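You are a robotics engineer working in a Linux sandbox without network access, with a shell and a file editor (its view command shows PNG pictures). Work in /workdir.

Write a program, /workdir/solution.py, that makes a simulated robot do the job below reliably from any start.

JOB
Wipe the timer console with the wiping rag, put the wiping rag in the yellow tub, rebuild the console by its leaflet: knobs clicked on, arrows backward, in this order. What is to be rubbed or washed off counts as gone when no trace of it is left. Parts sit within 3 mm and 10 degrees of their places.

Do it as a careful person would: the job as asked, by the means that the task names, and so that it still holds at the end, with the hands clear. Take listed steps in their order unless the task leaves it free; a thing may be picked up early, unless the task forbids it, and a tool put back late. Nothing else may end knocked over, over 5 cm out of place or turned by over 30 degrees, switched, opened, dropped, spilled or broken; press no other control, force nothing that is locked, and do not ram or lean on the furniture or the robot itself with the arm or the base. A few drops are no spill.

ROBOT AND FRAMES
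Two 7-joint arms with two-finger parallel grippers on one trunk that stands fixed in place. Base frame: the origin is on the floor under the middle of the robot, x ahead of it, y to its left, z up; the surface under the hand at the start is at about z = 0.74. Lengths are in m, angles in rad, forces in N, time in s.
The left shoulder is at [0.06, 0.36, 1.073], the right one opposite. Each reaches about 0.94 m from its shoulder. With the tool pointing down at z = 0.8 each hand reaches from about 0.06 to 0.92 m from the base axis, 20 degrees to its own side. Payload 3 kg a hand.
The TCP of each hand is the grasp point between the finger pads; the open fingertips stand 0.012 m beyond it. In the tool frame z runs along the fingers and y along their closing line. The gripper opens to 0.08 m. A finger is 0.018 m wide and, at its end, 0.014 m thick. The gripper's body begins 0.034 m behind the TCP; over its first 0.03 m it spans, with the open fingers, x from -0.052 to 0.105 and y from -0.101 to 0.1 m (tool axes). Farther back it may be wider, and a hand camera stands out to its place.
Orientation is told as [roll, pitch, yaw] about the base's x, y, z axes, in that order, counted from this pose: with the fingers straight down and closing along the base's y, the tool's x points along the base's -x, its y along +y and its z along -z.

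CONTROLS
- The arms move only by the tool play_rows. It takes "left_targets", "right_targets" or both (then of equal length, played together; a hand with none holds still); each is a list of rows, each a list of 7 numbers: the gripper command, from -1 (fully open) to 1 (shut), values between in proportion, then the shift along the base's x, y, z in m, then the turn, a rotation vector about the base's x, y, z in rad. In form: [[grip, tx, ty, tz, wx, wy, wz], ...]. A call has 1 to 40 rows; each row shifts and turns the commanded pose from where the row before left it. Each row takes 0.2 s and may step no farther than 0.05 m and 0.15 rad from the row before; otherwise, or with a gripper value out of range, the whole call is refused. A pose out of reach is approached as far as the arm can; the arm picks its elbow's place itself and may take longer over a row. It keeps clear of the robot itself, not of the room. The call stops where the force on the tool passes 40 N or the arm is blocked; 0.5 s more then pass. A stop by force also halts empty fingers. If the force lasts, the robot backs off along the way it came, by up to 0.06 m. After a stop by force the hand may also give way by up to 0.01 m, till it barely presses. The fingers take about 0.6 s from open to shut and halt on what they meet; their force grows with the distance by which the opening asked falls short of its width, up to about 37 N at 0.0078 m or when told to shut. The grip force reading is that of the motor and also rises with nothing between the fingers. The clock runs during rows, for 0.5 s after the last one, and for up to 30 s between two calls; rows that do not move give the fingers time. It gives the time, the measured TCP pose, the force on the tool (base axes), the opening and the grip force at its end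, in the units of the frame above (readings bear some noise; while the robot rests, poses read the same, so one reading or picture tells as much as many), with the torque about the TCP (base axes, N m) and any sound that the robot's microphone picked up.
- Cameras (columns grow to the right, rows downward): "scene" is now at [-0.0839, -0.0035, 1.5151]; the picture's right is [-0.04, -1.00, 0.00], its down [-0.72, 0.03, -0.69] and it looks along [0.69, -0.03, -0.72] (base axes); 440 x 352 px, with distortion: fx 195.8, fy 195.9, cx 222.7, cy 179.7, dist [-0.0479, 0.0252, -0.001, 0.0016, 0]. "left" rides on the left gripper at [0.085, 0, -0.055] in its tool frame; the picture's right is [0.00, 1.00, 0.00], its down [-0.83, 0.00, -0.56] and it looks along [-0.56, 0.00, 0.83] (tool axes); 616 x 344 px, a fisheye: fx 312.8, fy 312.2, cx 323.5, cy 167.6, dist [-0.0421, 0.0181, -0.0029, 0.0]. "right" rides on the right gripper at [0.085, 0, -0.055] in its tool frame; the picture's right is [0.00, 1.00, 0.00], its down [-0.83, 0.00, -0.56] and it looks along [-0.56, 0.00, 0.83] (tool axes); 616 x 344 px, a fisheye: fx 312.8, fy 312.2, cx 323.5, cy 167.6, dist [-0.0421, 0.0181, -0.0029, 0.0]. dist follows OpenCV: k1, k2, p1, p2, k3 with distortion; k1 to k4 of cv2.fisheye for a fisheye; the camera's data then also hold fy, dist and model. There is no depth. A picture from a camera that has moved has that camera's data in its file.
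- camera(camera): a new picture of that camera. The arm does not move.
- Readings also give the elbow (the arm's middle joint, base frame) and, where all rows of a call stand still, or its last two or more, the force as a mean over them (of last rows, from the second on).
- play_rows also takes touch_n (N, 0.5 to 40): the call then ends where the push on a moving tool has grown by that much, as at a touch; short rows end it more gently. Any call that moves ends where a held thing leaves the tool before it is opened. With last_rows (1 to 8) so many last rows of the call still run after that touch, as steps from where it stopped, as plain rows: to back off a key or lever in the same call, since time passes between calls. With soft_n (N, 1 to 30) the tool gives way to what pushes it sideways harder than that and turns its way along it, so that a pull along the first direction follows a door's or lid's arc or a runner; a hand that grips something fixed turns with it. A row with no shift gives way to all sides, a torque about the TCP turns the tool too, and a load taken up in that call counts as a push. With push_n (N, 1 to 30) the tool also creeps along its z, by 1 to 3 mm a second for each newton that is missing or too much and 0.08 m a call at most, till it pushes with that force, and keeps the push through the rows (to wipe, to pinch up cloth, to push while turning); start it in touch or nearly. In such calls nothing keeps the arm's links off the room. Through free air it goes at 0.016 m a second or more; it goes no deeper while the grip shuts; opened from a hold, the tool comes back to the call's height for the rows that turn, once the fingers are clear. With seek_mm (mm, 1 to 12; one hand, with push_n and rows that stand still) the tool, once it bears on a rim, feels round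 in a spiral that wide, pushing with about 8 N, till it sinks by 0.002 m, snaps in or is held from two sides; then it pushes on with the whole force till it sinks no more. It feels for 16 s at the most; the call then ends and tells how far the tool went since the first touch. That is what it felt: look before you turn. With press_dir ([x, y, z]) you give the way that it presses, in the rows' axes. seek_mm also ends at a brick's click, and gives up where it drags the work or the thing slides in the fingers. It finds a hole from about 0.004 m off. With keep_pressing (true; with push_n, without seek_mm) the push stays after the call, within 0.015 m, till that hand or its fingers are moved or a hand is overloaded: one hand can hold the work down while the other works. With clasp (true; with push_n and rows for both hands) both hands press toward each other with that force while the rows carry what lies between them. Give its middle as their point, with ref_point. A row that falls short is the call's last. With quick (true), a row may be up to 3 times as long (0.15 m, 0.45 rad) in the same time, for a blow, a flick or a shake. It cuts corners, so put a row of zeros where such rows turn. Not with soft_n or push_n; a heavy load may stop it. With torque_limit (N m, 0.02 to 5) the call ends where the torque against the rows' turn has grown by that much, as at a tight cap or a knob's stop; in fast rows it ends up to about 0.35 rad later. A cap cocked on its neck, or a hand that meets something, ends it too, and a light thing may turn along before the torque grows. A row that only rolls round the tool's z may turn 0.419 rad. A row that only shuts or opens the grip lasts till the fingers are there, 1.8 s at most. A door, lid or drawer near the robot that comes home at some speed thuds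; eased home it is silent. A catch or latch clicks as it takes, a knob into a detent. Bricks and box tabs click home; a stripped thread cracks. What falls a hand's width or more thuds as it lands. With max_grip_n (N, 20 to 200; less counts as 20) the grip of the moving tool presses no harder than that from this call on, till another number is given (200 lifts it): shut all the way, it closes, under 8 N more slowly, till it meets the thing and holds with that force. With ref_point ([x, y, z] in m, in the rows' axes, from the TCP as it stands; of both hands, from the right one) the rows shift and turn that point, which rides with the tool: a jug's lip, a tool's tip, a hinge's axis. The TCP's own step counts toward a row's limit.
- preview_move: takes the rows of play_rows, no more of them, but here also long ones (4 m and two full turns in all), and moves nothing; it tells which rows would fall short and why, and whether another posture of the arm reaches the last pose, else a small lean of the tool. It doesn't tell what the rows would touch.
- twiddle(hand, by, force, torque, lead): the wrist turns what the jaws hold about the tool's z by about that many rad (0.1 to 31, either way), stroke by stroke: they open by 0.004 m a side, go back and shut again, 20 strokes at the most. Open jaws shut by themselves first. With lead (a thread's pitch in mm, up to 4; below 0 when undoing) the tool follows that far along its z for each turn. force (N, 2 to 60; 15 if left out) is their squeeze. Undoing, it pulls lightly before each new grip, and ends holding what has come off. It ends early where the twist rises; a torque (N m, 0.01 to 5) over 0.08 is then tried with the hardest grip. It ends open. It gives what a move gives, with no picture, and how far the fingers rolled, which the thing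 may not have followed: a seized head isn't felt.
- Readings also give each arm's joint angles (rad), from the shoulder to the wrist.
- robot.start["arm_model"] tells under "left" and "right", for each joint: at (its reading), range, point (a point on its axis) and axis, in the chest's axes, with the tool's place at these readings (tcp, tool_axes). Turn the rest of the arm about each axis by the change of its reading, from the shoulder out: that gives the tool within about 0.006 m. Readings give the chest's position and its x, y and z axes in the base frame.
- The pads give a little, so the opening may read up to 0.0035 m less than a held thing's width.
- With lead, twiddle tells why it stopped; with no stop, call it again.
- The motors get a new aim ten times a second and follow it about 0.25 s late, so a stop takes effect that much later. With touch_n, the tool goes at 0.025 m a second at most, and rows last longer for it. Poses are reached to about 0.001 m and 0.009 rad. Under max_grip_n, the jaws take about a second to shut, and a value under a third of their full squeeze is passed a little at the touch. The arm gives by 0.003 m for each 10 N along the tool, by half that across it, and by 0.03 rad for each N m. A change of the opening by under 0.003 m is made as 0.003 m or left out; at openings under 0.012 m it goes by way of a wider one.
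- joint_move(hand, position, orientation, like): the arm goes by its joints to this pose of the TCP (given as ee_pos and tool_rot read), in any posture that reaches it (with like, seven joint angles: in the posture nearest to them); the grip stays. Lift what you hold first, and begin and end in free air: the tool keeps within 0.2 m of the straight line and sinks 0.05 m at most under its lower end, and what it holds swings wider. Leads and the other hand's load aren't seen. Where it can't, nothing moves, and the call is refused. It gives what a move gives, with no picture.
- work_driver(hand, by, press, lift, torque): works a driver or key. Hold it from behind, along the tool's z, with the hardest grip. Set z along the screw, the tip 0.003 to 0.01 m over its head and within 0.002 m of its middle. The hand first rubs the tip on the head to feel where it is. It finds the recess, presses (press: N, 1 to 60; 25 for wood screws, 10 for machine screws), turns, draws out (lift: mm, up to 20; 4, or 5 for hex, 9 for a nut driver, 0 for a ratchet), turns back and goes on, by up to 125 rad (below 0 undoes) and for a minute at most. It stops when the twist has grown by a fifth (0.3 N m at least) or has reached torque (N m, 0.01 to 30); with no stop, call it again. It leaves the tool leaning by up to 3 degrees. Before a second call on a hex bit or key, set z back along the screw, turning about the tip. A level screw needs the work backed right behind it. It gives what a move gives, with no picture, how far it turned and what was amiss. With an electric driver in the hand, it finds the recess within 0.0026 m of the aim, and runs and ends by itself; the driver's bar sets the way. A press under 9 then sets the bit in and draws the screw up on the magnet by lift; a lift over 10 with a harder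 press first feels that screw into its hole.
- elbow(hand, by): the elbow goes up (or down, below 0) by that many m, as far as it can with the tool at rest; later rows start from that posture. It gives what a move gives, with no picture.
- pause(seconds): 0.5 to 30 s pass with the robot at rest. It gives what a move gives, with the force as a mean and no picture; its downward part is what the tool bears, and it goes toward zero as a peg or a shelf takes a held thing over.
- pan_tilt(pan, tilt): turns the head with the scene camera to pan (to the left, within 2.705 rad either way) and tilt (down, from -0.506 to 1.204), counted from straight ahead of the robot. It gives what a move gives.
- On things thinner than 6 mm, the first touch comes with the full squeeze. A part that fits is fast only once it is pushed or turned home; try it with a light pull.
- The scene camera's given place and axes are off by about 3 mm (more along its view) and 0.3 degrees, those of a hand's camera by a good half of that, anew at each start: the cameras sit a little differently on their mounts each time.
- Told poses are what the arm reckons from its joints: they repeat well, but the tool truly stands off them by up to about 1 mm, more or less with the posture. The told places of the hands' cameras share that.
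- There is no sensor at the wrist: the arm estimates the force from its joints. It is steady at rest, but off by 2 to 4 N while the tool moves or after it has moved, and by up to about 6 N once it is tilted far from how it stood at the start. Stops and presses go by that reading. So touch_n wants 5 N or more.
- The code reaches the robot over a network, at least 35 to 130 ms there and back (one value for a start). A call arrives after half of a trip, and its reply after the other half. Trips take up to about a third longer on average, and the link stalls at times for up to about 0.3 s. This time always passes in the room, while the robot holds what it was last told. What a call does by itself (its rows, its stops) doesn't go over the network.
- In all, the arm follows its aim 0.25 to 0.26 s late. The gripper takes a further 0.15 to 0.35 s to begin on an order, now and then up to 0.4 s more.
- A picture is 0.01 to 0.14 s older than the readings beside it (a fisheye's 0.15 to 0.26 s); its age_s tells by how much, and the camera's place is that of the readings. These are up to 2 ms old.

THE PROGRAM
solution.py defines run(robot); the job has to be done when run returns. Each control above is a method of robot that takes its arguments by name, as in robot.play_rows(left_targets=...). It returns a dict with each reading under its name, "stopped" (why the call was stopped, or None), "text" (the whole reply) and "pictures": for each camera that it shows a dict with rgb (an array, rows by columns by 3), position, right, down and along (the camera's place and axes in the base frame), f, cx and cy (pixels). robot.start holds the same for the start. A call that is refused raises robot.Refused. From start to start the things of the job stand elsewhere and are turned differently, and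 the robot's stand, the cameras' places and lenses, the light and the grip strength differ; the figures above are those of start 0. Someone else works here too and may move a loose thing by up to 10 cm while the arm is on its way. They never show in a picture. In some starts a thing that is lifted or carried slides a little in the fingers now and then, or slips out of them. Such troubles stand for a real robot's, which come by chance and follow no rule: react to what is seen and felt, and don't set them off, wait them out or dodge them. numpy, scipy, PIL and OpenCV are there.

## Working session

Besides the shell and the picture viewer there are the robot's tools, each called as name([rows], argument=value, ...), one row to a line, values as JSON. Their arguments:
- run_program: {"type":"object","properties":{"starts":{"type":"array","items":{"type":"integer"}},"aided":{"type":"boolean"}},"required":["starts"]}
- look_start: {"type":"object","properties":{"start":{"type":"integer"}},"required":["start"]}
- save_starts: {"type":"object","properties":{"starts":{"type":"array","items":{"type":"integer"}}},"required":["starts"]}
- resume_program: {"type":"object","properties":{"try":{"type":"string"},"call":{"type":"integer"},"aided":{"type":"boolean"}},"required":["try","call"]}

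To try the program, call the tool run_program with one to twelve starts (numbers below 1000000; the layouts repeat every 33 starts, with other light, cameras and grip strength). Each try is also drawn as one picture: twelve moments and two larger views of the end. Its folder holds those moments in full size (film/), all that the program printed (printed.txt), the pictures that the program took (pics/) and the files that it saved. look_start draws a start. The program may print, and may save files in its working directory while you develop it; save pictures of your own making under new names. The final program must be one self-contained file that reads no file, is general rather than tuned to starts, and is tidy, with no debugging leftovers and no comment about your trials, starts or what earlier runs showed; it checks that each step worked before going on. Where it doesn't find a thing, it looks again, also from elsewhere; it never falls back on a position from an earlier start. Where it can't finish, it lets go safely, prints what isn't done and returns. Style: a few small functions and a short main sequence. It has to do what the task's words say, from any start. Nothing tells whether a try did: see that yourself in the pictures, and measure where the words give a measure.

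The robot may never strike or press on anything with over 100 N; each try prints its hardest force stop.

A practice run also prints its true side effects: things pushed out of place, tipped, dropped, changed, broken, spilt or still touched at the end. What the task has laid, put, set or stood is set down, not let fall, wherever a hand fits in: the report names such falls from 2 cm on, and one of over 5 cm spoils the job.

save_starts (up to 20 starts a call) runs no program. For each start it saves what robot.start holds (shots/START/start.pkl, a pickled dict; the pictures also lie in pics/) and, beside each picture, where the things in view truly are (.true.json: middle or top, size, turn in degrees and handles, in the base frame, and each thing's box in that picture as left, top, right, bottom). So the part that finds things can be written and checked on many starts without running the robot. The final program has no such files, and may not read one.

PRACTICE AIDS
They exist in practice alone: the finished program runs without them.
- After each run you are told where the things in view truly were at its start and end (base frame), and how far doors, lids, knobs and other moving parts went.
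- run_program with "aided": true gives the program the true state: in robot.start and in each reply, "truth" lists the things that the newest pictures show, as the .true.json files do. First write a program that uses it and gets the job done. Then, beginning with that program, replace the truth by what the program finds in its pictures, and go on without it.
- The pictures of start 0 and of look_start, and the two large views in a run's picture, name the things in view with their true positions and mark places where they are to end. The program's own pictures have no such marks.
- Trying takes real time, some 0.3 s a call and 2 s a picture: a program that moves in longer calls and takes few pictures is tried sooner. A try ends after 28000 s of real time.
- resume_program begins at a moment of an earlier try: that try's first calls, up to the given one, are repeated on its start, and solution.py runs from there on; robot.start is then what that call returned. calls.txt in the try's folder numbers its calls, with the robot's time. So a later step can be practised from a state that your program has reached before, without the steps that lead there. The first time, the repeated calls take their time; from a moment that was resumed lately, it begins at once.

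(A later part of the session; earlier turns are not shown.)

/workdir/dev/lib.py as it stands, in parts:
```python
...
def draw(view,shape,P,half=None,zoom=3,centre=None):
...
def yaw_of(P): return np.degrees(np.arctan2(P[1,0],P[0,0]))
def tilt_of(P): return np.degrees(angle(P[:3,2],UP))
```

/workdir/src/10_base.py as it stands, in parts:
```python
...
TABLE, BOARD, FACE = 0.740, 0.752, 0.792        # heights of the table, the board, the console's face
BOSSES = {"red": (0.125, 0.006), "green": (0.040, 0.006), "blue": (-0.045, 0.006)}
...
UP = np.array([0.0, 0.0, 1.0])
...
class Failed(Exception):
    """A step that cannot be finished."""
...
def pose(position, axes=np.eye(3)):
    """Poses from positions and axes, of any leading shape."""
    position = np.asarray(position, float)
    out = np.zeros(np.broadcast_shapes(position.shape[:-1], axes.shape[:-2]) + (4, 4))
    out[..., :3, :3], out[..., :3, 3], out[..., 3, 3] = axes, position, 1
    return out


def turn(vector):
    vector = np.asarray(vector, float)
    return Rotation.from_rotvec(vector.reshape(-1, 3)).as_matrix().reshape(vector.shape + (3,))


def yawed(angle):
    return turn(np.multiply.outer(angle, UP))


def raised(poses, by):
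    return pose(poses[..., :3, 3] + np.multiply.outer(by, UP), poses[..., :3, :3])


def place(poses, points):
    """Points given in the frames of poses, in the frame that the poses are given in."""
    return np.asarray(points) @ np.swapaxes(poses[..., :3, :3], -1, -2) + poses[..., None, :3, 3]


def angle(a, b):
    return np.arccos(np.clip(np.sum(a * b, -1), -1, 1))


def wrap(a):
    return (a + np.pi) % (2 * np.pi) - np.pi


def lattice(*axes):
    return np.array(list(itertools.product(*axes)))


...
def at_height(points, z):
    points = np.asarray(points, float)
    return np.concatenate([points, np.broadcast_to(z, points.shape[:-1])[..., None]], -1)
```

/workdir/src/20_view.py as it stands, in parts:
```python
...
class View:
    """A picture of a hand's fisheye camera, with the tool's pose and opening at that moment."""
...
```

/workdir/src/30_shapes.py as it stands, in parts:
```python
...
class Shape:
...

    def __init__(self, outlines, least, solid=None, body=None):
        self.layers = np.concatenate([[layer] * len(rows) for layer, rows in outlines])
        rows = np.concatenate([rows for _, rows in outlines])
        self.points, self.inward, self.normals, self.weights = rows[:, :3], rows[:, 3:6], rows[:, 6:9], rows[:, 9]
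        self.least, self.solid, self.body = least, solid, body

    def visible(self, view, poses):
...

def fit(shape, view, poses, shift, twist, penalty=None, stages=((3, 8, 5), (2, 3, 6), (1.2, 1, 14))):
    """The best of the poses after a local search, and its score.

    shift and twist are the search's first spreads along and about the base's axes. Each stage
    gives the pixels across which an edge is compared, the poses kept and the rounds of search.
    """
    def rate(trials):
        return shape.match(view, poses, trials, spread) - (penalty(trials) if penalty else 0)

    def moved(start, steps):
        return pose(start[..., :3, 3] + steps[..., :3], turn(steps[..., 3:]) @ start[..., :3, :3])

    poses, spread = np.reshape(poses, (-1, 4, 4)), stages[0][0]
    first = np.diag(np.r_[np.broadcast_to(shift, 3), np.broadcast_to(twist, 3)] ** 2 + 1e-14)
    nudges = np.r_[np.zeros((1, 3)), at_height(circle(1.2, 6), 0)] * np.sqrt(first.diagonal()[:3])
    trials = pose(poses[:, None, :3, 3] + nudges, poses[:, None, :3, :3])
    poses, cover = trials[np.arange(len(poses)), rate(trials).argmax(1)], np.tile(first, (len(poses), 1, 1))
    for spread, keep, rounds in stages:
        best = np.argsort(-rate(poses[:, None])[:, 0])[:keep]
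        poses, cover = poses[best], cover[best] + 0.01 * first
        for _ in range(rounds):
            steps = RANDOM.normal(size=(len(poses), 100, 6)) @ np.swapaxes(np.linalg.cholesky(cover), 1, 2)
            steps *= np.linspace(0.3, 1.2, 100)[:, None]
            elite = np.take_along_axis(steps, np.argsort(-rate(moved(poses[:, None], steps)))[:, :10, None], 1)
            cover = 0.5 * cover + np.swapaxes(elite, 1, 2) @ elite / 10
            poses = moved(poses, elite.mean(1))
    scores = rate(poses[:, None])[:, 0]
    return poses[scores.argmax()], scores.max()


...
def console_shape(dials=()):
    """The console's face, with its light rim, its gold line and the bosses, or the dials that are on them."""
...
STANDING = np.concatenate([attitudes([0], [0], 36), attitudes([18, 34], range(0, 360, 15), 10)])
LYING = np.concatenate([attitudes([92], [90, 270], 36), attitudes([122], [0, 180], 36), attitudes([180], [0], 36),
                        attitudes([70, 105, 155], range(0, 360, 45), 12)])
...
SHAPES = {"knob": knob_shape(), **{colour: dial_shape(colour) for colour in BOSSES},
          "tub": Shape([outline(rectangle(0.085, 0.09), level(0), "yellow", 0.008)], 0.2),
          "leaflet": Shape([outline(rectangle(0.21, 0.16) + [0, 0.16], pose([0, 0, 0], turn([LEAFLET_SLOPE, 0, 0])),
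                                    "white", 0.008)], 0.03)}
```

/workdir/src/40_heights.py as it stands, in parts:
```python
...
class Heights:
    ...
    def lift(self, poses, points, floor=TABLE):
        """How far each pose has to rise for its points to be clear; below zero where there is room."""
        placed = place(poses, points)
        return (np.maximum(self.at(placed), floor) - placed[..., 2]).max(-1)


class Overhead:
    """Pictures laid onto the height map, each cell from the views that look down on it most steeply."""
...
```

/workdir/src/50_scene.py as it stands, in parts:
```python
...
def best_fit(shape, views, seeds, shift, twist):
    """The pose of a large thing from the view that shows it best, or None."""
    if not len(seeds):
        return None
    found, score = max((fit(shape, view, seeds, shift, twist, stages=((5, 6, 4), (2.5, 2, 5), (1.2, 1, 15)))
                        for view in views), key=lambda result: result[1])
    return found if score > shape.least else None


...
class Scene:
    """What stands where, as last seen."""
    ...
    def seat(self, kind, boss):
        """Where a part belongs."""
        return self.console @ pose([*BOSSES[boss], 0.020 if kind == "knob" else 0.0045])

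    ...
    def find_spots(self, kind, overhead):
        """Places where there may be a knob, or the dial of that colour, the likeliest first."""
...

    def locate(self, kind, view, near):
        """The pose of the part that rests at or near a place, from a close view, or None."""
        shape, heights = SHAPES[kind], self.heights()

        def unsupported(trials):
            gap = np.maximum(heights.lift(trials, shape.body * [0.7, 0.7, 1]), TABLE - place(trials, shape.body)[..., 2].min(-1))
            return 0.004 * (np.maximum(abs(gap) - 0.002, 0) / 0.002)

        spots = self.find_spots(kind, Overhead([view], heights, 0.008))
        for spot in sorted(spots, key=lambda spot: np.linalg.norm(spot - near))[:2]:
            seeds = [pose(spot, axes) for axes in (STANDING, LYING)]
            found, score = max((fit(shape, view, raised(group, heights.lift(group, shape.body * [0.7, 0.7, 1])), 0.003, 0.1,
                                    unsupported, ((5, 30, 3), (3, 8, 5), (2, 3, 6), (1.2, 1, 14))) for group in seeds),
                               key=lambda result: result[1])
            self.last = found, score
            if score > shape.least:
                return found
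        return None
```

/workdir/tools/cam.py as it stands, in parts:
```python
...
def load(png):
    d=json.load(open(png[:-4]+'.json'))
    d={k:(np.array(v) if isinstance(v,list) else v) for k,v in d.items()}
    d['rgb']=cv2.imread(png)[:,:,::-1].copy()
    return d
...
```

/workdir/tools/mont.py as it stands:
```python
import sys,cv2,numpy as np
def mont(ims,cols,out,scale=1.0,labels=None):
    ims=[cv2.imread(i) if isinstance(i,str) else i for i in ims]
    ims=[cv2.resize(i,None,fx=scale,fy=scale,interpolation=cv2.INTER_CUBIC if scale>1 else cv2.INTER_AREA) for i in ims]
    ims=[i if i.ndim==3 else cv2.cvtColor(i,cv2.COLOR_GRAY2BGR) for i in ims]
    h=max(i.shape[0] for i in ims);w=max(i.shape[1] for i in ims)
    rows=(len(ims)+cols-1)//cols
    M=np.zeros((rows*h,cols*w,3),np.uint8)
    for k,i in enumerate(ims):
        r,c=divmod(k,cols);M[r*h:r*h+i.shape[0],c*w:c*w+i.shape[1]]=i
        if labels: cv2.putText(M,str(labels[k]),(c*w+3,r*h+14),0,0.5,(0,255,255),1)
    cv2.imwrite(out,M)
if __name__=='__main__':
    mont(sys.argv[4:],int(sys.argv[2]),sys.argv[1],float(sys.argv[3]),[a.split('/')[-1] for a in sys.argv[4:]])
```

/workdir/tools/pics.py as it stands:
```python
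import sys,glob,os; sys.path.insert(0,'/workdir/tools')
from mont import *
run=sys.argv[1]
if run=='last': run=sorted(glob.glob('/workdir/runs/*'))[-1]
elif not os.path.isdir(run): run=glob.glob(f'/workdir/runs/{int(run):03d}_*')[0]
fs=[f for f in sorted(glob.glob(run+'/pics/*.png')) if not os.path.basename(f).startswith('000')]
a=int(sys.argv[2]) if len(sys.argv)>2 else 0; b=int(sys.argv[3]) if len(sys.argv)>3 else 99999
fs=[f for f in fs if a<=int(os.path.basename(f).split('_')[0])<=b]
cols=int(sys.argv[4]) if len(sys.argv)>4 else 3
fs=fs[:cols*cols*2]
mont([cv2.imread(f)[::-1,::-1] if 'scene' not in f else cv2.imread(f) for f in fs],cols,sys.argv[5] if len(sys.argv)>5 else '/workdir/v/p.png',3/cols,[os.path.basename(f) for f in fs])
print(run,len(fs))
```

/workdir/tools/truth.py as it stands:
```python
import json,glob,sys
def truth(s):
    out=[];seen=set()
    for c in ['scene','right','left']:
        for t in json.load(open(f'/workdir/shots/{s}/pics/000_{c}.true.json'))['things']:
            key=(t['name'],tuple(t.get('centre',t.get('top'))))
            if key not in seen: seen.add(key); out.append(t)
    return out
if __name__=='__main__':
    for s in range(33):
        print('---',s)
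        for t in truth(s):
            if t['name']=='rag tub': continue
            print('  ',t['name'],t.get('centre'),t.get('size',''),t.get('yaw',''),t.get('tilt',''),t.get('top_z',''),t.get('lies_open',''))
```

View /workdir/v/p.png

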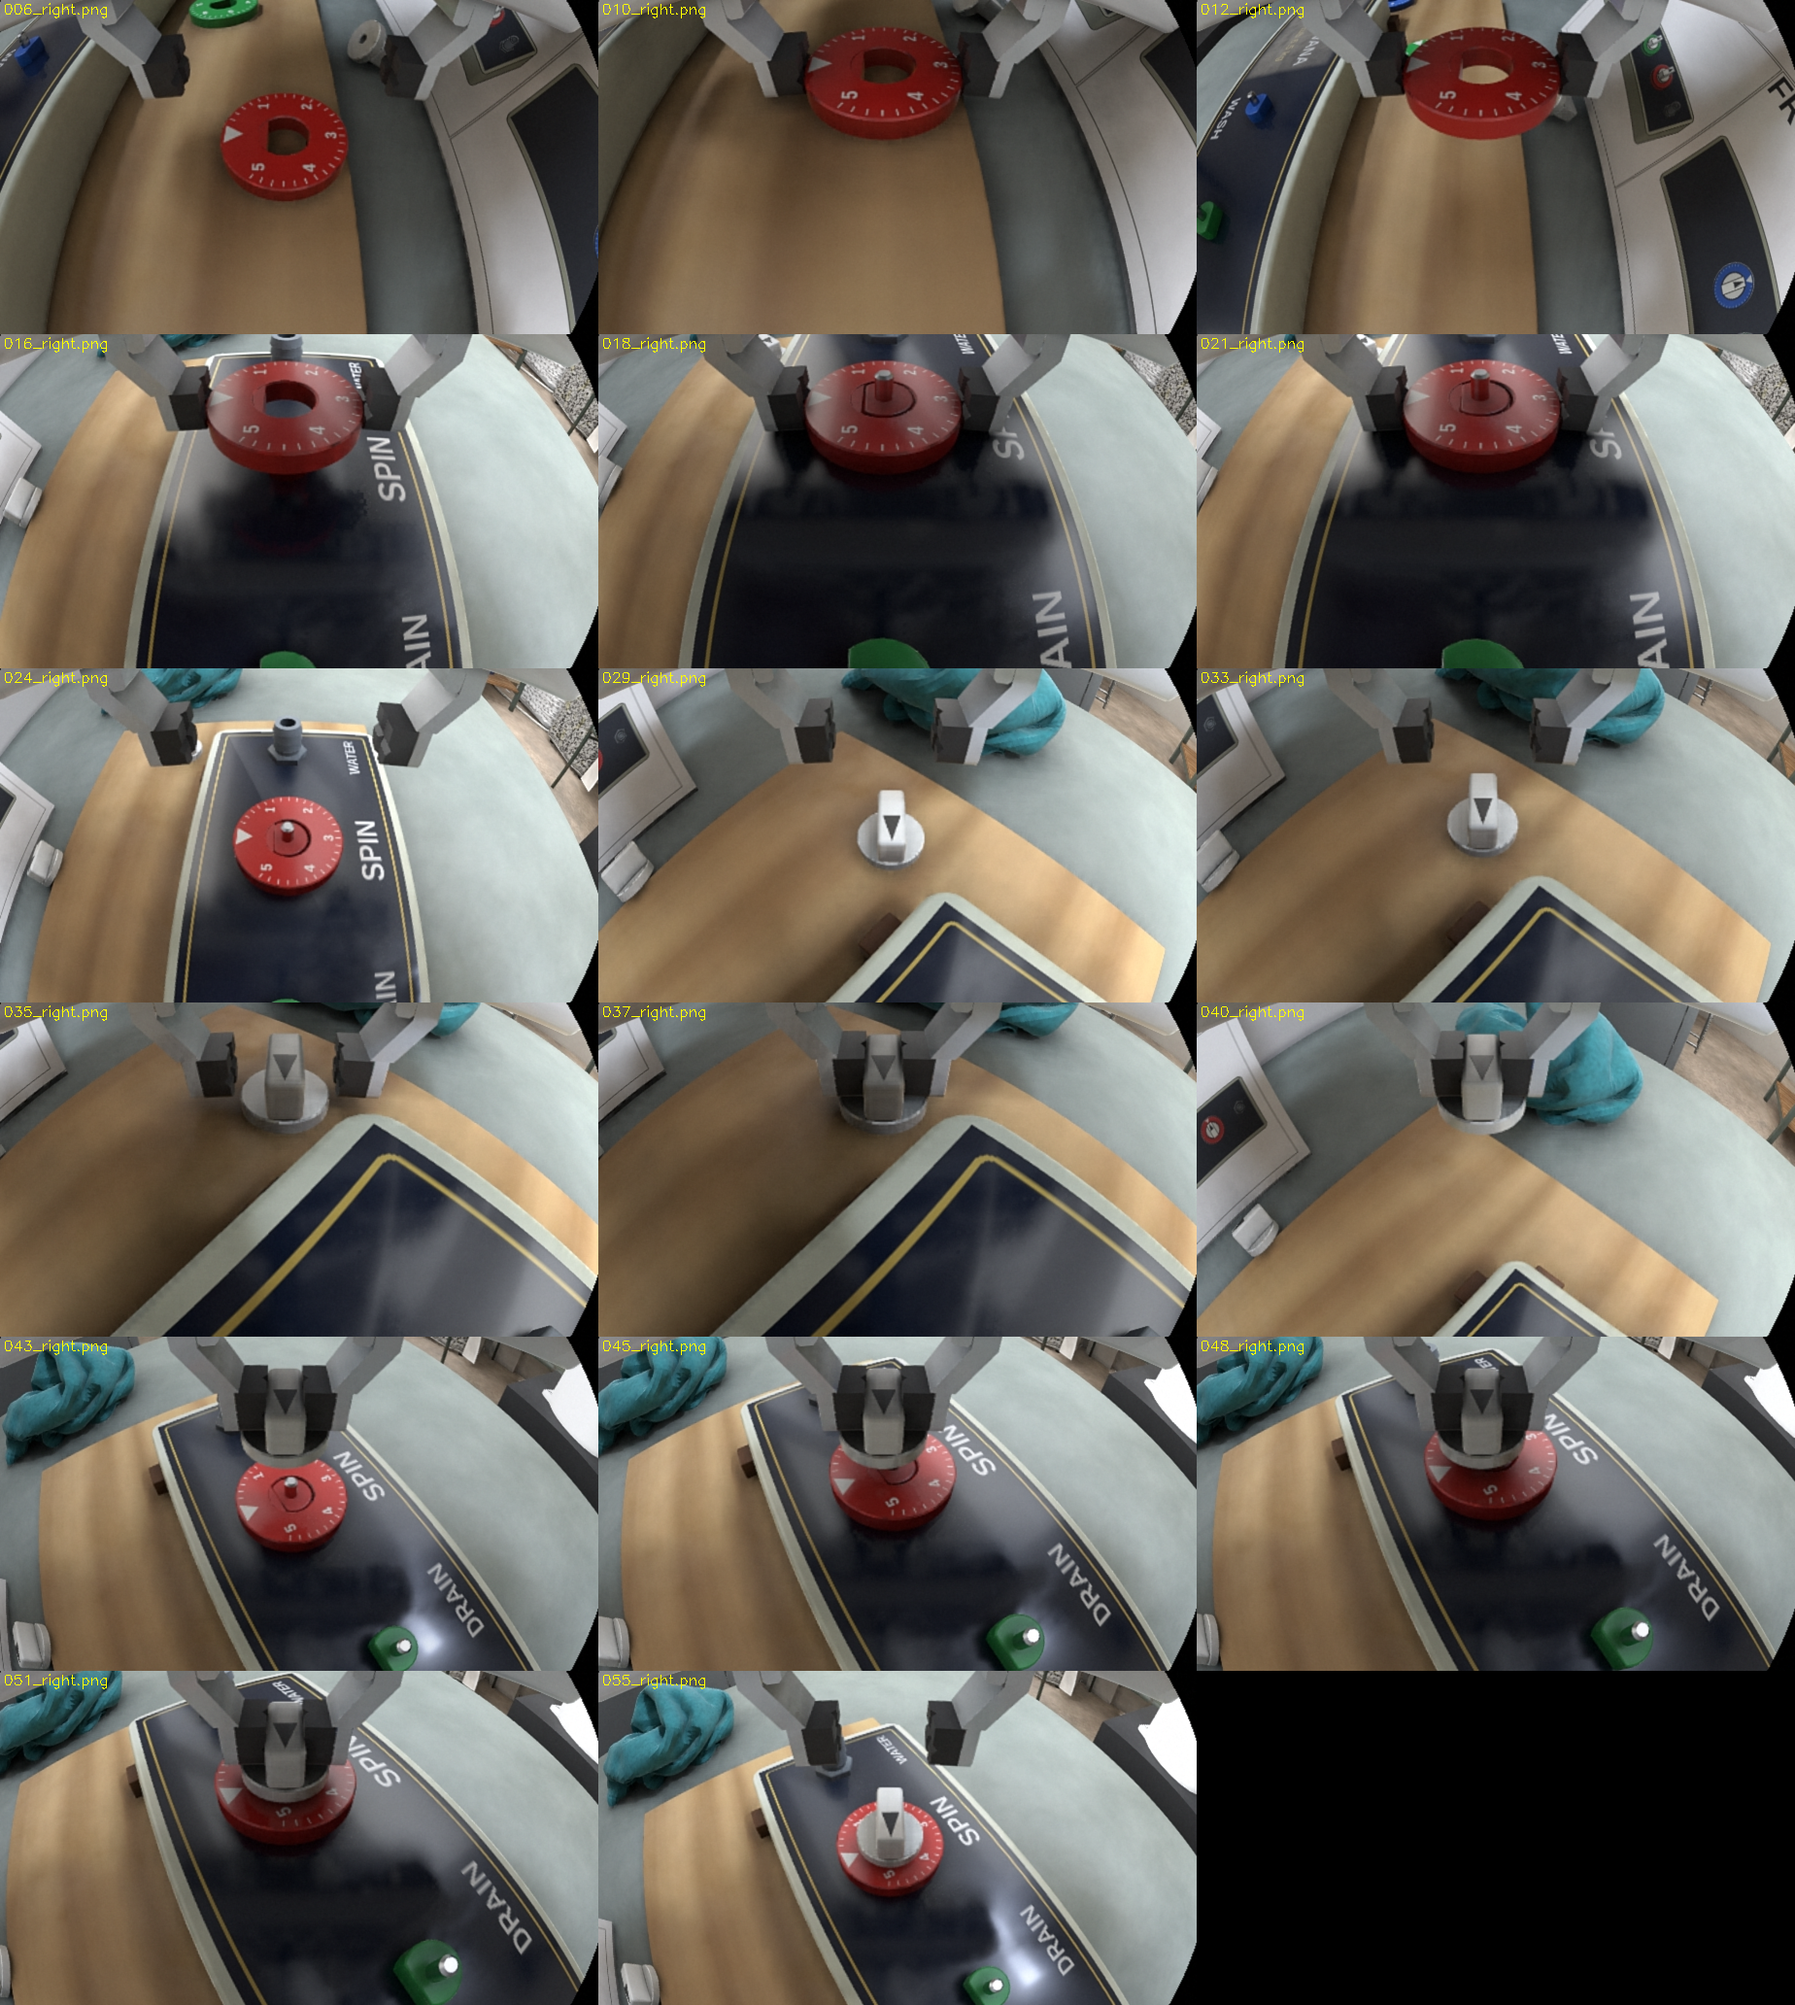

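```bash
cd /workdir && ls v runs/005_start0/pics runs/004_start0/pics; python3 - <<'E'
import sys; sys.path.insert(0,'tools')
from truth import truth
for s in range(33):
    T=truth(s); o=[]
    for t in T:
        n=t['name']
        if 'centre' not in t: continue
        c=t['centre']
        if n=='timer console': o.insert(0,f"C({c[0]:.2f},{c[1]:.2f},{t['yaw']:.0f})")
        elif 'dial' in n or 'knob' in n: o.append(f"{n[0] if 'dial' in n else 'k'}({c[0]:.2f},{c[1]:.2f}"+(f",t{t['tilt']}" if t['tilt'] else '')+')')
        elif 'rag' in n: o.append(f"R({c[0]:.2f},{c[1]:.2f})")
        elif n=='yellow tub': o.append(f"T({c[0]:.2f},{c[1]:.2f})")
    print(s,' '.join(o))
E
```

```text
runs/004_start0/pics:
000_left.json
000_left.png
000_right.json
000_right.png
000_scene.json
000_scene.png
003_right.json
003_right.png
006_right.json
006_right.png
008_right.json
008_right.png
010_right.json
010_right.png
013_right.json
013_right.png
015_right.json
015_right.png
017_right.json
017_right.png
020_right.json
020_right.png
022_right.json
022_right.png
024_right.json
024_right.png
028_right.json
028_right.png
030_right.json
030_right.png
035_right.json
035_right.png
039_left.json
039_left.png
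042_left.json
042_left.png

runs/005_start0/pics:
000_left.json
000_left.png
000_right.json
000_right.png
000_scene.json
000_scene.png
005_left.json
005_left.png

v:
a.png
a0.png
b.png
c.png
p.png
q.png
r0.png
r1.png
s0.png
0 C(0.59,-0.30,-90) R(0.62,0.32) b(0.64,-0.02) g(0.70,-0.16) r(0.75,-0.30) k(0.81,-0.21,t122) k(0.79,-0.43,t33) k(0.69,-0.55) T(0.60,0.13)
1 C(0.59,-0.20,-90) R(0.62,0.42) b(0.75,-0.03) g(0.76,0.11,t21) r(0.71,-0.15) k(0.77,-0.13) k(0.77,-0.37) k(0.77,-0.46) T(0.60,0.21)
2 C(0.64,-0.25,-90) R(0.67,0.37) b(0.76,-0.09) g(0.80,0.04) r(0.78,-0.38) k(0.78,-0.20) k(0.83,-0.47,t38) k(0.77,-0.49) T(0.64,0.17)
3 C(0.64,-0.15,-90) R(0.67,0.47) b(0.77,0.12) g(0.88,0.16) r(0.82,-0.23) k(0.78,-0.08) k(0.84,-0.34,t31) k(0.80,-0.44) T(0.66,0.27)
4 C(0.59,-0.30,-90) R(0.62,0.32) b(0.77,-0.15) g(0.76,-0.01) r(0.76,-0.32) k(0.70,-0.23) k(0.71,-0.44) k(0.64,-0.58) T(0.60,0.13)
5 C(0.59,-0.20,-90) R(0.62,0.42) b(0.72,-0.05) g(0.67,0.08) r(0.76,0.06) k(0.79,-0.17,t33) k(0.71,-0.37) k(0.79,-0.49,t36) T(0.60,0.22)
6 C(0.59,-0.20,-90) R(0.62,0.42) b(0.71,-0.12) g(0.76,-0.01) r(0.72,-0.22) k(0.79,-0.13,t33) k(0.79,-0.38,t39) k(0.75,-0.49) T(0.59,0.21)
7 C(0.64,-0.15,-90) R(0.67,0.47) b(0.77,0.00) g(0.85,0.18) r(0.76,-0.30) k(0.81,-0.08) k(0.79,-0.39) k(0.81,-0.45) T(0.64,0.28)
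8 C(0.59,-0.20,-90) R(0.62,0.42) b(0.78,-0.05,t25) g(0.77,0.09) r(0.76,-0.29) k(0.77,-0.12) k(0.79,-0.41,t33) k(0.66,-0.49) T(0.60,0.22)
9 C(0.64,-0.15,-90) R(0.67,0.47) b(0.81,0.01) g(0.81,0.12) r(0.69,-0.43) k(0.81,-0.07) k(0.75,-0.31) k(0.82,-0.44) T(0.65,0.26)
10 C(0.69,-0.25,-90) R(0.72,0.37) b(0.86,-0.11) g(0.87,0.05,t22) r(0.82,-0.28) k(0.79,-0.19) k(0.84,-0.42) k(0.79,-0.49) T(0.70,0.18)
11 C(0.59,-0.25,-90) R(0.62,0.37) b(0.76,-0.11) g(0.71,-0.02) r(0.72,-0.33) k(0.70,-0.22) k(0.69,-0.43) k(0.75,-0.52) T(0.59,0.15)
12 C(0.59,-0.30,-90) R(0.62,0.32) b(0.70,-0.04) g(0.79,-0.03,t19) r(0.72,-0.20) k(0.76,-0.28) k(0.70,-0.46) k(0.64,-0.58) T(0.60,0.12)
13 C(0.59,-0.30,-90) R(0.62,0.32) b(0.70,-0.17) g(0.77,-0.04) r(0.76,-0.41) k(0.79,-0.24,t30) k(0.76,-0.52) k(0.77,-0.58) T(0.60,0.12)
14 C(0.64,-0.25,-90) R(0.67,0.37) b(0.81,-0.13) g(0.81,-0.02) r(0.74,-0.38) k(0.76,-0.21) k(0.76,-0.44) k(0.83,-0.49,t37) T(0.64,0.16)
15 C(0.59,-0.30,-90) R(0.62,0.32) b(0.78,-0.12,t26) g(0.78,-0.04,t25) r(0.75,-0.36) k(0.76,-0.24) k(0.75,-0.50) k(0.74,-0.57) T(0.59,0.12)
16 C(0.64,-0.25,-90) R(0.67,0.37) b(0.78,-0.04) g(0.84,0.05,t18) r(0.76,-0.33) k(0.81,-0.19) k(0.73,-0.40) k(0.79,-0.47) T(0.62,0.16)
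17 C(0.52,-0.19,114) R(0.62,0.42) b(0.73,-0.07) g(0.77,0.09,t7) r(0.76,-0.21) k(0.70,-0.13) k(0.75,-0.29) k(0.79,-0.45,t34) T(0.60,0.23)
18 C(0.59,-0.30,-90) R(0.62,0.32) b(0.77,-0.15) g(0.73,-0.02) r(0.75,-0.37) k(0.76,-0.26) k(0.69,-0.45) k(0.76,-0.52) T(0.58,0.13)
19 C(0.59,-0.10,-90) R(0.62,0.52) b(0.76,0.04) g(0.73,0.17) r(0.75,-0.13) k(0.75,-0.02) k(0.71,-0.26) k(0.80,-0.36) T(0.61,0.32)
20 C(0.59,-0.20,-90) R(0.62,0.42) b(0.78,-0.05,t24) g(0.86,0.07) r(0.69,-0.20) k(0.72,-0.12) k(0.77,-0.32) k(0.73,-0.50) T(0.60,0.22)
21 C(0.50,-0.08,124) R(0.62,0.52) b(0.78,0.06,t24) g(0.78,0.20,t19) r(0.73,-0.14) k(0.75,-0.06) k(0.74,-0.28) k(0.79,-0.33,t27) T(0.59,0.33)
22 C(0.64,-0.20,-90) R(0.67,0.42) b(0.77,-0.05) g(0.70,0.07) r(0.77,-0.25) k(0.78,-0.15) k(0.81,-0.34) k(0.81,-0.45) T(0.66,0.20)
23 C(0.64,-0.20,-90) R(0.67,0.42) b(0.83,-0.04,t24) g(0.81,0.04) r(0.79,-0.21) k(0.81,-0.13) k(0.75,-0.34) k(0.69,-0.48) T(0.64,0.21)
24 C(0.59,-0.20,-90) R(0.62,0.42) b(0.73,0.01) g(0.77,0.10,t21) r(0.86,-0.49) k(0.75,-0.13) k(0.79,-0.34,t29) k(0.69,-0.38) T(0.60,0.22)
25 C(0.69,-0.30,-90) R(0.72,0.32) b(0.82,-0.15) g(0.87,-0.02) r(0.86,-0.37) k(0.79,-0.27) k(0.82,-0.48) k(0.80,-0.57) T(0.68,0.13)
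26 C(0.64,-0.20,-90) R(0.67,0.42) b(0.75,-0.20) g(0.83,-0.07,t22) r(0.74,-0.29) k(0.82,-0.18) k(0.81,-0.35) k(0.85,-0.44) T(0.65,0.23)
27 C(0.69,-0.20,-90) R(0.72,0.42) b(0.82,-0.05) g(0.87,0.07) r(0.82,-0.23) k(0.83,-0.16) k(0.80,-0.35) k(0.83,-0.50) T(0.69,0.22)
28 C(0.59,-0.15,-90) R(0.62,0.47) b(0.77,-0.01) g(0.85,0.16) r(0.87,-0.43) k(0.69,-0.06) k(0.69,-0.25) k(0.73,-0.41) T(0.57,0.26)
29 C(0.64,-0.20,-90) R(0.67,0.42) b(0.83,-0.08,t22) g(0.81,0.06) r(0.77,-0.25) k(0.85,-0.15,t92) k(0.85,-0.45) k(0.79,-0.51,t37) T(0.62,0.21)
30 C(0.64,-0.25,-90) R(0.67,0.37) b(0.75,-0.12) g(0.78,0.02) r(0.80,-0.34) k(0.80,-0.22) k(0.82,-0.42) k(0.70,-0.53) T(0.66,0.17)
31 C(0.69,-0.25,-90) R(0.72,0.37) b(0.83,-0.16) g(0.86,0.01) r(0.86,-0.36) k(0.89,-0.22) k(0.83,-0.46) k(0.75,-0.55) T(0.69,0.17)
32 C(0.59,-0.20,-90) R(0.62,0.42) b(0.76,-0.03) g(0.72,0.09) r(0.72,-0.30) k(0.69,-0.12) k(0.80,-0.40,t92) k(0.70,-0.42) T(0.57,0.23)
```

```bash
cd /workdir && python3 tools/pics.py 4 0 60 3
```

```text
/workdir/runs/004_start0 15
```

View /workdir/v/p.png

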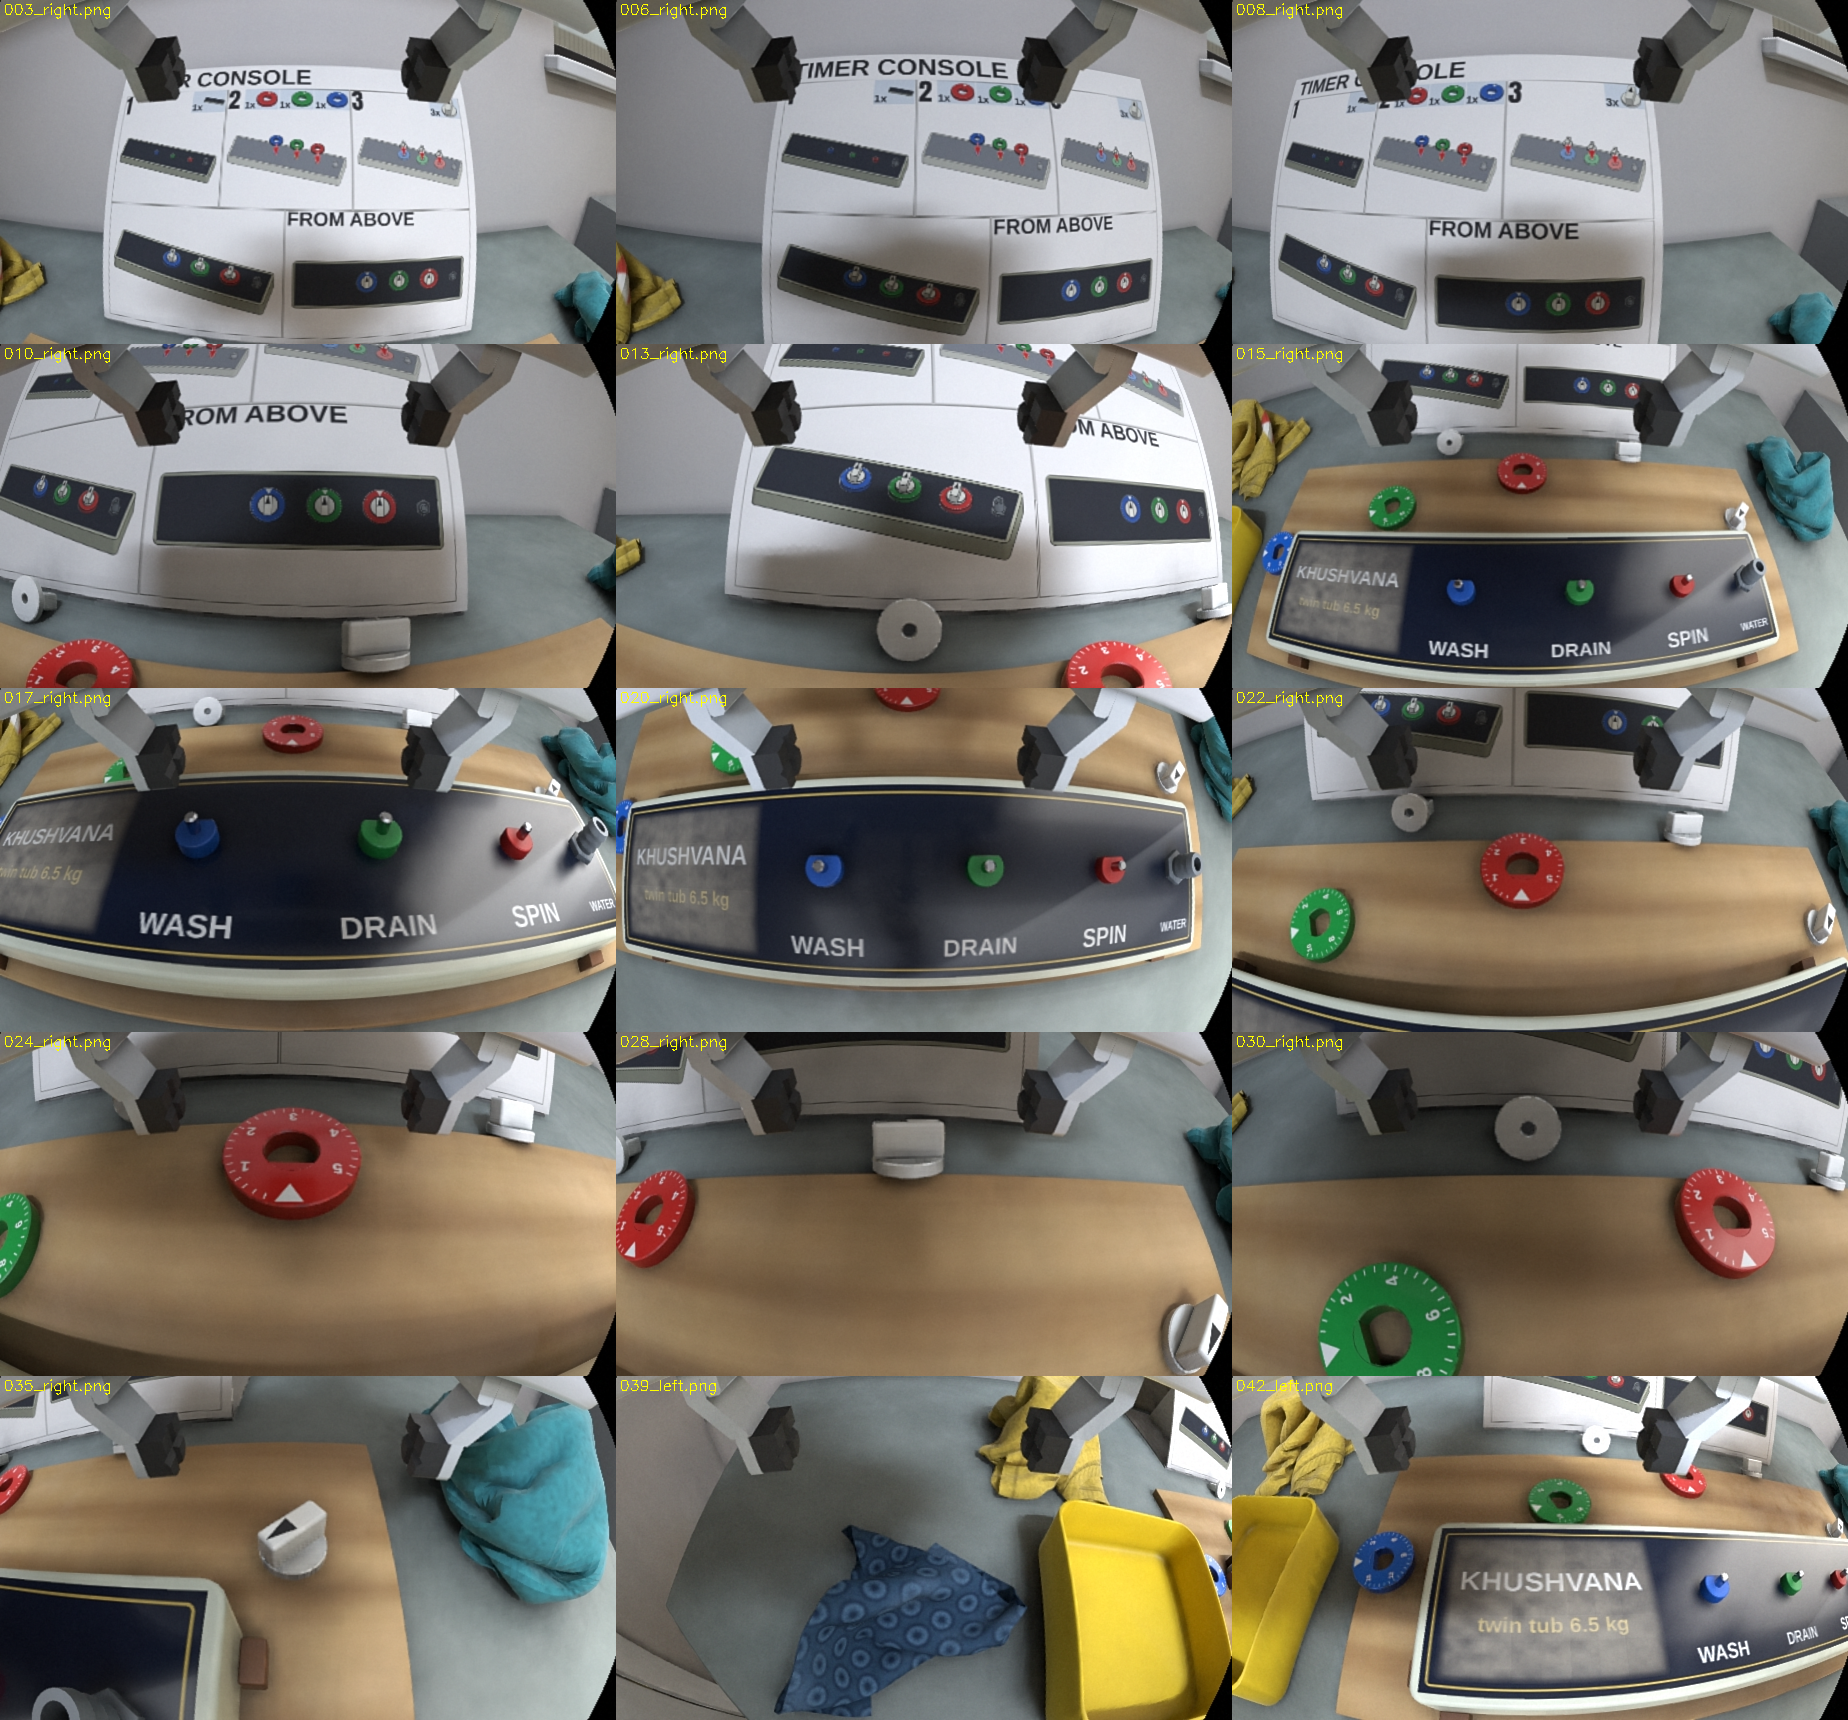

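```bash
cd /workdir && python3 - <<'E'
import re
p='src/30_shapes.py'; s=open(p).read()
s=s.replace('''def fit(shape, view, poses, shift, twist, penalty=None, stages=((3, 8, 5), (2, 3, 6), (1.2, 1, 14))):
    """The best of the poses after a local search, and its score.

    shift and twist are the search's first spreads along and about the base's axes. Each stage
''','''def fit(shape, view, poses, shift, twist, stages, axes=np.eye(3), penalty=None):
    """The best of the poses after a local search, and its score.

    shift and twist are the search's first spreads along and about the axes. Each stage
''')
s=s.replace('''    first = np.diag(np.r_[np.broadcast_to(shift, 3), np.broadcast_to(twist, 3)] ** 2 + 1e-14)
''','''    first = np.kron(np.eye(2), axes) * np.r_[np.broadcast_to(shift, 3), np.broadcast_to(twist, 3)]
    first = first @ first.T + 1e-14 * np.eye(6)
''')
open(p,'w').write(s)
p='src/50_scene.py'; s=open(p).read()
s=s.replace("stages=((5, 6, 4), (2.5, 2, 5), (1.2, 1, 15)))","((5, 6, 4), (2.5, 2, 5), (1.2, 1, 15)))")
open(p,'w').write(s)
E
cat dev/t6.py; sed -n 1,60p dev/t4.py
```

```text
from lib import *
ims=[];lab=[];SC={}
for D in dataset():
    S=Scene(); S.survey([v['view'] for v in D['views'][:5]]); SC[D['name']]=S
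    out=[]
    for i,v in enumerate(D['views']):
        if v['tag']=='survey': continue
        c=np.array(v['tag'][1]); tr=sorted([t for t in v['truth'] if t['name']==v['tag'][0]],key=lambda t:np.linalg.norm(np.array(t['centre'])-c))[0]
        kind='knob' if 'knob' in tr['name'] else tr['name'].split()[0]
        t0=time.time(); S.last=(None,0); P=S.locate(kind,v['view'],c); dt=time.time()-t0
        if P is None: print(D['name'],i,'NONE',S.last[1],np.array(tr['centre'])-c); continue
        e=(P[:3,3]-tr['centre'])*1000; ey=np.degrees(wrap(np.radians(yaw_of(P)-tr['yaw']))); et=tilt_of(P)-tr['tilt']
        out.append(round(S.last[1],2))
        if np.abs(e).max()>3.5 or abs(ey)>5 or abs(et)>6: print(D['name'],i,kind,'err',np.round(e,1),'yaw %.0f tilt %.0f/%.0f q %.3f t %.1f'%(ey,tilt_of(P),tr['tilt'],S.last[1],dt))
        ims.append(draw(v['view'],SHAPES[kind],P,60,1)); lab.append(f"{D['name']}.{i}")
    print(D['name'],*out,'t %.1f'%dt)
mont(ims,14,'/workdir/v/p.png',1,lab); pickle.dump(SC,open('sc.pkl','wb'))
from lib import *
ims=[];lab=[];SC={}
for D in dataset():
    T={t['name']:t for t in D['truth']}; views=[v['view'] for v in D['views'][:5]]
    t0=time.time(); S=Scene(); ok=S.survey(views); dt=time.time()-t0
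    e=lambda P,n,o=(0,0):(np.round((P[:2,3]+o-T[n]['centre'][:2])*1000).astype(int).tolist(),round(float((yaw_of(P)-T[n]['yaw']+45)%90-45),1)) if P is not None else None
    print(D['name'],ok,'%.1fs'%dt,'con',e(S.console,'timer console'),'tub',e(S.tub,'yellow tub'),'leaf',e(S.leaflet,'console leaflet',(0.0965,0)),'board',np.round(1000*(np.r_[S.board[:,:2].min(0),S.board[:,:2].max(0)]-np.tile(T['console parts board']['centre'][:2],2)-[-.13,-.3,.13,.3])))
    if not ok: continue
    for k,sp in S.spots.items():
        tr=[np.array(t['centre']) for t in D['truth'] if t['name']==('timer knob' if k=='knob' else k+' dial')]
        print(' ',k,[int(1000*min(np.linalg.norm(s[:2]-c[:2]) for c in tr)) for s in sp],end='')
    print()
    H=S.heights(False); O=Overhead(views,H,0.008)
    im=np.uint8(np.clip(np.stack([O(lambda v:np.ascontiguousarray(v.image[...,i])) for i in (2,1,0)],-1)*255,0,255)).copy()
    for k,sp in S.spots.items():
        for j,s in enumerate(sp): r,c=Heights.cells(s); cv2.circle(im,(int(c),int(r)),14,(255,0,255),1); cv2.putText(im,k[0]+str(j),(int(c),int(r)),0,0.5,(0,255,255))
    hm=cv2.applyColorMap(np.uint8(np.clip((H.z-TABLE)/0.12,0,1)*255),cv2.COLORMAP_JET); hm[S.bare]=(90,90,90); hm[S.rag]=(255,255,255)
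    ims+=[im[::-1,::-1].copy(),hm[::-1,::-1].copy()]; lab+=[D['name']]*2
mont(ims,4,'/workdir/v/p.png',0.58,lab)
```

```bash
cd /workdir && ls src && grep -n "def fit" -A18 src/30_shapes.py && grep -n "fit(" src/50_scene.py
```

```text
10_base.py
20_view.py
30_shapes.py
40_heights.py
50_scene.py
60_arm.py
66:def fit(shape, view, poses, shift, twist, stages, axes=np.eye(3), penalty=None):
67-    """The best of the poses after a local search, and its score.
68-
69-    shift and twist are the search's first spreads along and about the axes. Each stage
70-    gives the pixels across which an edge is compared, the poses kept and the rounds of search.
71-    """
72-    def rate(trials):
73-        return shape.match(view, poses, trials, spread) - (penalty(trials) if penalty else 0)
74-
75-    def moved(start, steps):
76-        return pose(start[..., :3, 3] + steps[..., :3], turn(steps[..., 3:]) @ start[..., :3, :3])
77-
78-    poses, spread = np.reshape(poses, (-1, 4, 4)), stages[0][0]
79-    first = np.kron(np.eye(2), axes) * np.r_[np.broadcast_to(shift, 3), np.broadcast_to(twist, 3)]
80-    first = first @ first.T + 1e-14 * np.eye(6)
81-    nudges = np.r_[np.zeros((1, 3)), at_height(circle(1.2, 6), 0)] * np.sqrt(first.diagonal()[:3])
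82-    trials = pose(poses[:, None, :3, 3] + nudges, poses[:, None, :3, :3])
83-    poses, cover = trials[np.arange(len(poses)), rate(trials).argmax(1)], np.tile(first, (len(poses), 1, 1))
84-    for spread, keep, rounds in stages:
3:def best_fit(shape, views, seeds, shift, twist):
7:    found, score = max((fit(shape, view, seeds, shift, twist, ((5, 6, 4), (2.5, 2, 5), (1.2, 1, 15)))
18:    return best_fit(console_shape(dials), views, seeds, 0.003, (0.02, 0.02, 0.015))
25:    return best_fit(SHAPES["tub"], views, seeds, (0.008, 0.008, 0), (0, 0, 0.04))
42:    return best_fit(SHAPES["leaflet"], views, seeds, (0.004, 0.006, 0), (0, 0, 0.02))
159:            found, score = max((fit(shape, view, raised(group, heights.lift(group, shape.body * [0.7, 0.7, 1])), 0.003, 0.1,
```

```bash
cd /workdir && python3 - <<'E'
p='src/50_scene.py'; s=open(p).read()
i=s.index('    def locate(self')
s=s[:i]+'''    def locate(self, kind, view, near):
        """The pose of the part that rests at or near a place, from a close view, or None."""
        shape, heights = SHAPES[kind], self.heights()

        def unsupported(trials):
            gap = np.maximum(heights.lift(trials, shape.base), TABLE - place(trials, shape.body)[..., 2].min(-1))
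            return 2 * np.maximum(abs(gap) - 0.002, 0)

        def search(spot, axes, stages):
            seeds = raised(pose(spot, axes), heights.lift(pose(spot, axes), shape.base))
            return fit(shape, view, seeds, 0.003, 0.1, stages, penalty=unsupported)

        spots = self.find_spots(kind, Overhead([view], heights, 0.008))
        for spot in sorted(spots, key=lambda spot: np.linalg.norm(spot - near))[:2]:
            found, score = search(spot, STANDING, ((5, 30, 3), (3, 8, 5), (2, 3, 6), (1.2, 1, 14)))
            if score < 2.5 * shape.least:
                found, score = max((found, score), search(spot, LYING, ((5, 100, 3), (3, 30, 5), (2, 8, 6), (1.2, 2, 14))),
                                   key=lambda result: result[1])
            if score > shape.least:
                return settled(shape, found)
        return None

    def sight_console(self, view):
        """Take the console's place anew from a close view."""
        shape = console_shape(self.dials)
        seeds = self.console @ pose(at_height(lattice(*[(-0.008, 0, 0.008)] * 2), 0))
        found, score = fit(shape, view, seeds, 0.003, (0, 0, 0.015), ((10, 4, 4), (5, 2, 4), (2, 1, 6), (1.2, 1, 10)))
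        if score < 0.03:
            raise Failed("the console is not where it was")
        self.console = found


def settled(shape, part):
    """A part that stands about level is set level, and onto the surface that it is nearest to."""
    if angle(part[:3, 2], UP) > 0.2:
        return part
    levels = np.array([TABLE, BOARD, FACE]) - shape.body[:, 2].min()
    z = levels[abs(levels - part[2, 3]).argmin()]
    return pose([*part[:2, 3], z if abs(z - part[2, 3]) < 0.005 else part[2, 3]], between(part[:3, 2], UP) @ part[:3, :3])


def in_hand(kind, view, held):
    """The pose of the held part in the tool's frame, which is about as given, or None."""
    shape = SHAPES[kind]
    spins = (0, np.pi) if kind == "knob" else (-0.2, 0, 0.2)
    seeds = np.array([view.tool @ pose([0, 0, slide]) @ held @ pose([0, 0, 0], yawed(spin))
                      for spin in spins for slide in (-0.003, 0, 0.003, 0.006)])
    found, score = fit(shape, view, seeds, 0.002, (0, 0.04, 0 if kind == "knob" else 0.05),
                       ((7, 6, 4), (4, 4, 5), (2, 2, 6), (1.2, 1, 12)), view.tool[:3, :3])
    return np.linalg.inv(view.tool) @ found if score > 0.02 else None
'''
open(p,'w').write(s)
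p='src/10_base.py'; s=open(p).read()
s=s.replace('''def wrap(a):''','''def between(a, b):
    """The least rotations that take the directions a to b."""
    return turn(np.cross(a, b) / np.sinc(angle(a, b) / np.pi)[..., None])


def wrap(a):''')
open(p,'w').write(s)
p='src/30_shapes.py'; s=open(p).read()
s=s.replace('''solid=None, body=None):''','''solid=None, body=np.zeros((0, 3))):''').replace('''self.least, self.solid, self.body = least, solid, body
''','''self.least, self.solid, self.body, self.base = least, solid, body, body * [0.7, 0.7, 1]
''')
open(p,'w').write(s)
p='dev/lib.py'; s=open(p).read()
s+='''
_fit=fit; SCORES=[]
def fit(*a,**k):
    r=_fit(*a,**k); SCORES.append(round(float(r[1]),3)); return r
def tool_of(pic):
    A=np.stack([pic[k] for k in ('right','down','along')],1); M=np.array([[0,1,0],[-.829,0,-.559],[-.559,0,.829]]).T
    R=Rotation.from_matrix(A@M.T).as_matrix(); return pose(np.array(pic['position'])-R@[.085,0,-.055],R)
'''
open(p,'w').write(s)
E
cat > dev/t7.py <<'E'
from lib import *
ims=[];lab=[]
for n,kind,w in [(2,'red',.053),(3,'red',.053),(4,'red',.053),(5,'red',.053),(11,'knob',.0113),(12,'knob',.0113),(13,'knob',.0113),(14,'knob',.0113),(15,'knob',.0113)]:
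    r=pickle.load(open(f'/workdir/runs/008_start0/look{n}.pkl','rb')); pic=r['pictures']['right']; T=tool_of(pic); v=View(pic,T,w)
    tr=min([t for t in r['truth'] if t['name']==('timer knob' if kind=='knob' else 'red dial')],key=lambda t:np.linalg.norm(t['centre']-T[:3,3]))
    P=pose(tr['centre'],yawed(np.radians(tr['yaw']))); held=np.linalg.inv(T)@P; h0=held.copy(); h0[:3,3]=[0,0,.009]
    SCORES.clear(); t0=time.time(); h=in_hand(kind,v,h0); dt=time.time()-t0
    print(n,kind,SCORES,'%.1fs'%dt,end=' ')
    if h is None: print(None); continue
    print('true',np.round(held[:3,3]*1000,1),'err',np.round((h-held)[:3,3]*1000,1),'yaw %.1f tilt %.1f'%(yaw_of(T@h)-tr['yaw'],tilt_of(T@h)))
    sh,ps=[SHAPES[kind]],[T@h]
    c=[t for t in r['truth'] if t['name']=='timer console'][0]
    if n in (4,5,13,14,15):
        S=Scene(); S.dials=['red'] if kind=='knob' else []; C=pose([*c['centre'][:2],FACE],yawed(np.radians(c['yaw']))); S.console=pose([0.005,-0.006,0.002])@C
        S.sight_console(v); e=(S.seat(kind,'red')-C@pose([*BOSSES['red'],0.02 if kind=='knob' else 0.0045]))[:3,3]
        print('    console',SCORES[-1],'err in tool',np.round(T[:3,:3].T@e*1000,1),'yaw',round(yaw_of(S.console),1)); sh.append(console_shape(S.dials)); ps.append(S.console)
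    ims.append(draw(v,sh,ps,None,2)); lab.append(n)
mont([ims[i] for i in (1,2,5,6)],2,'/workdir/v/p.png',0.75)
E
cd dev && python3 t7.py
```

```text
2 red [0.098] 0.0s true [-0.3 -0.3  8.5] err [-0.3 -0.3  2.4] yaw -1.2 tilt 0.6
3 red [0.074] 0.0s true [-0.5  0.2  9.1] err [ 0.5 -0.8  1.3] yaw -1.3 tilt 1.1
4 red [0.068] 0.0s true [-0.9  0.5  9.6] err [ 0.7 -1.1  0.9] yaw -1.1 tilt 0.4
    console 0.105 err in tool [ 0.7 -1.5  0.3] yaw -90.0
5 red [0.051] 0.0s true [-0.3  0.6  8.8] err [ 0.8 -1.1  0.7] yaw -0.3 tilt 1.0
    console 0.077 err in tool [ 1.1 -0.3  0.3] yaw -90.1
11 knob [0.064] 0.1s true [ 0.5  0.1 10.2] err [ 1.5 -0.6  0.7] yaw 0.0 tilt 1.2
12 knob [0.069] 0.1s true [ 0.8 -0.4 10.6] err [-1.4 -0.1  2.2] yaw 0.0 tilt 0.6
13 knob [0.062] 0.1s true [ 0.4 -0.2 10.3] err [ 0.3 -0.3  0.8] yaw 0.0 tilt 4.2
    console 0.212 err in tool [ 0.4 -1.1  0. ] yaw -90.5
14 knob [0.073] 0.1s true [ 0.7 -0.4 10.1] err [-0.8 -0.1  2.3] yaw -0.0 tilt 0.9
    console 0.197 err in tool [ 0.5 -1.2  0.2] yaw -90.5
15 knob [0.075] 0.1s true [ 0.8 -0.3 10.3] err [-0.9 -0.2  2.1] yaw -0.0 tilt 0.3
    console 0.191 err in tool [ 0.5 -1.1  0.4] yaw -90.5
```

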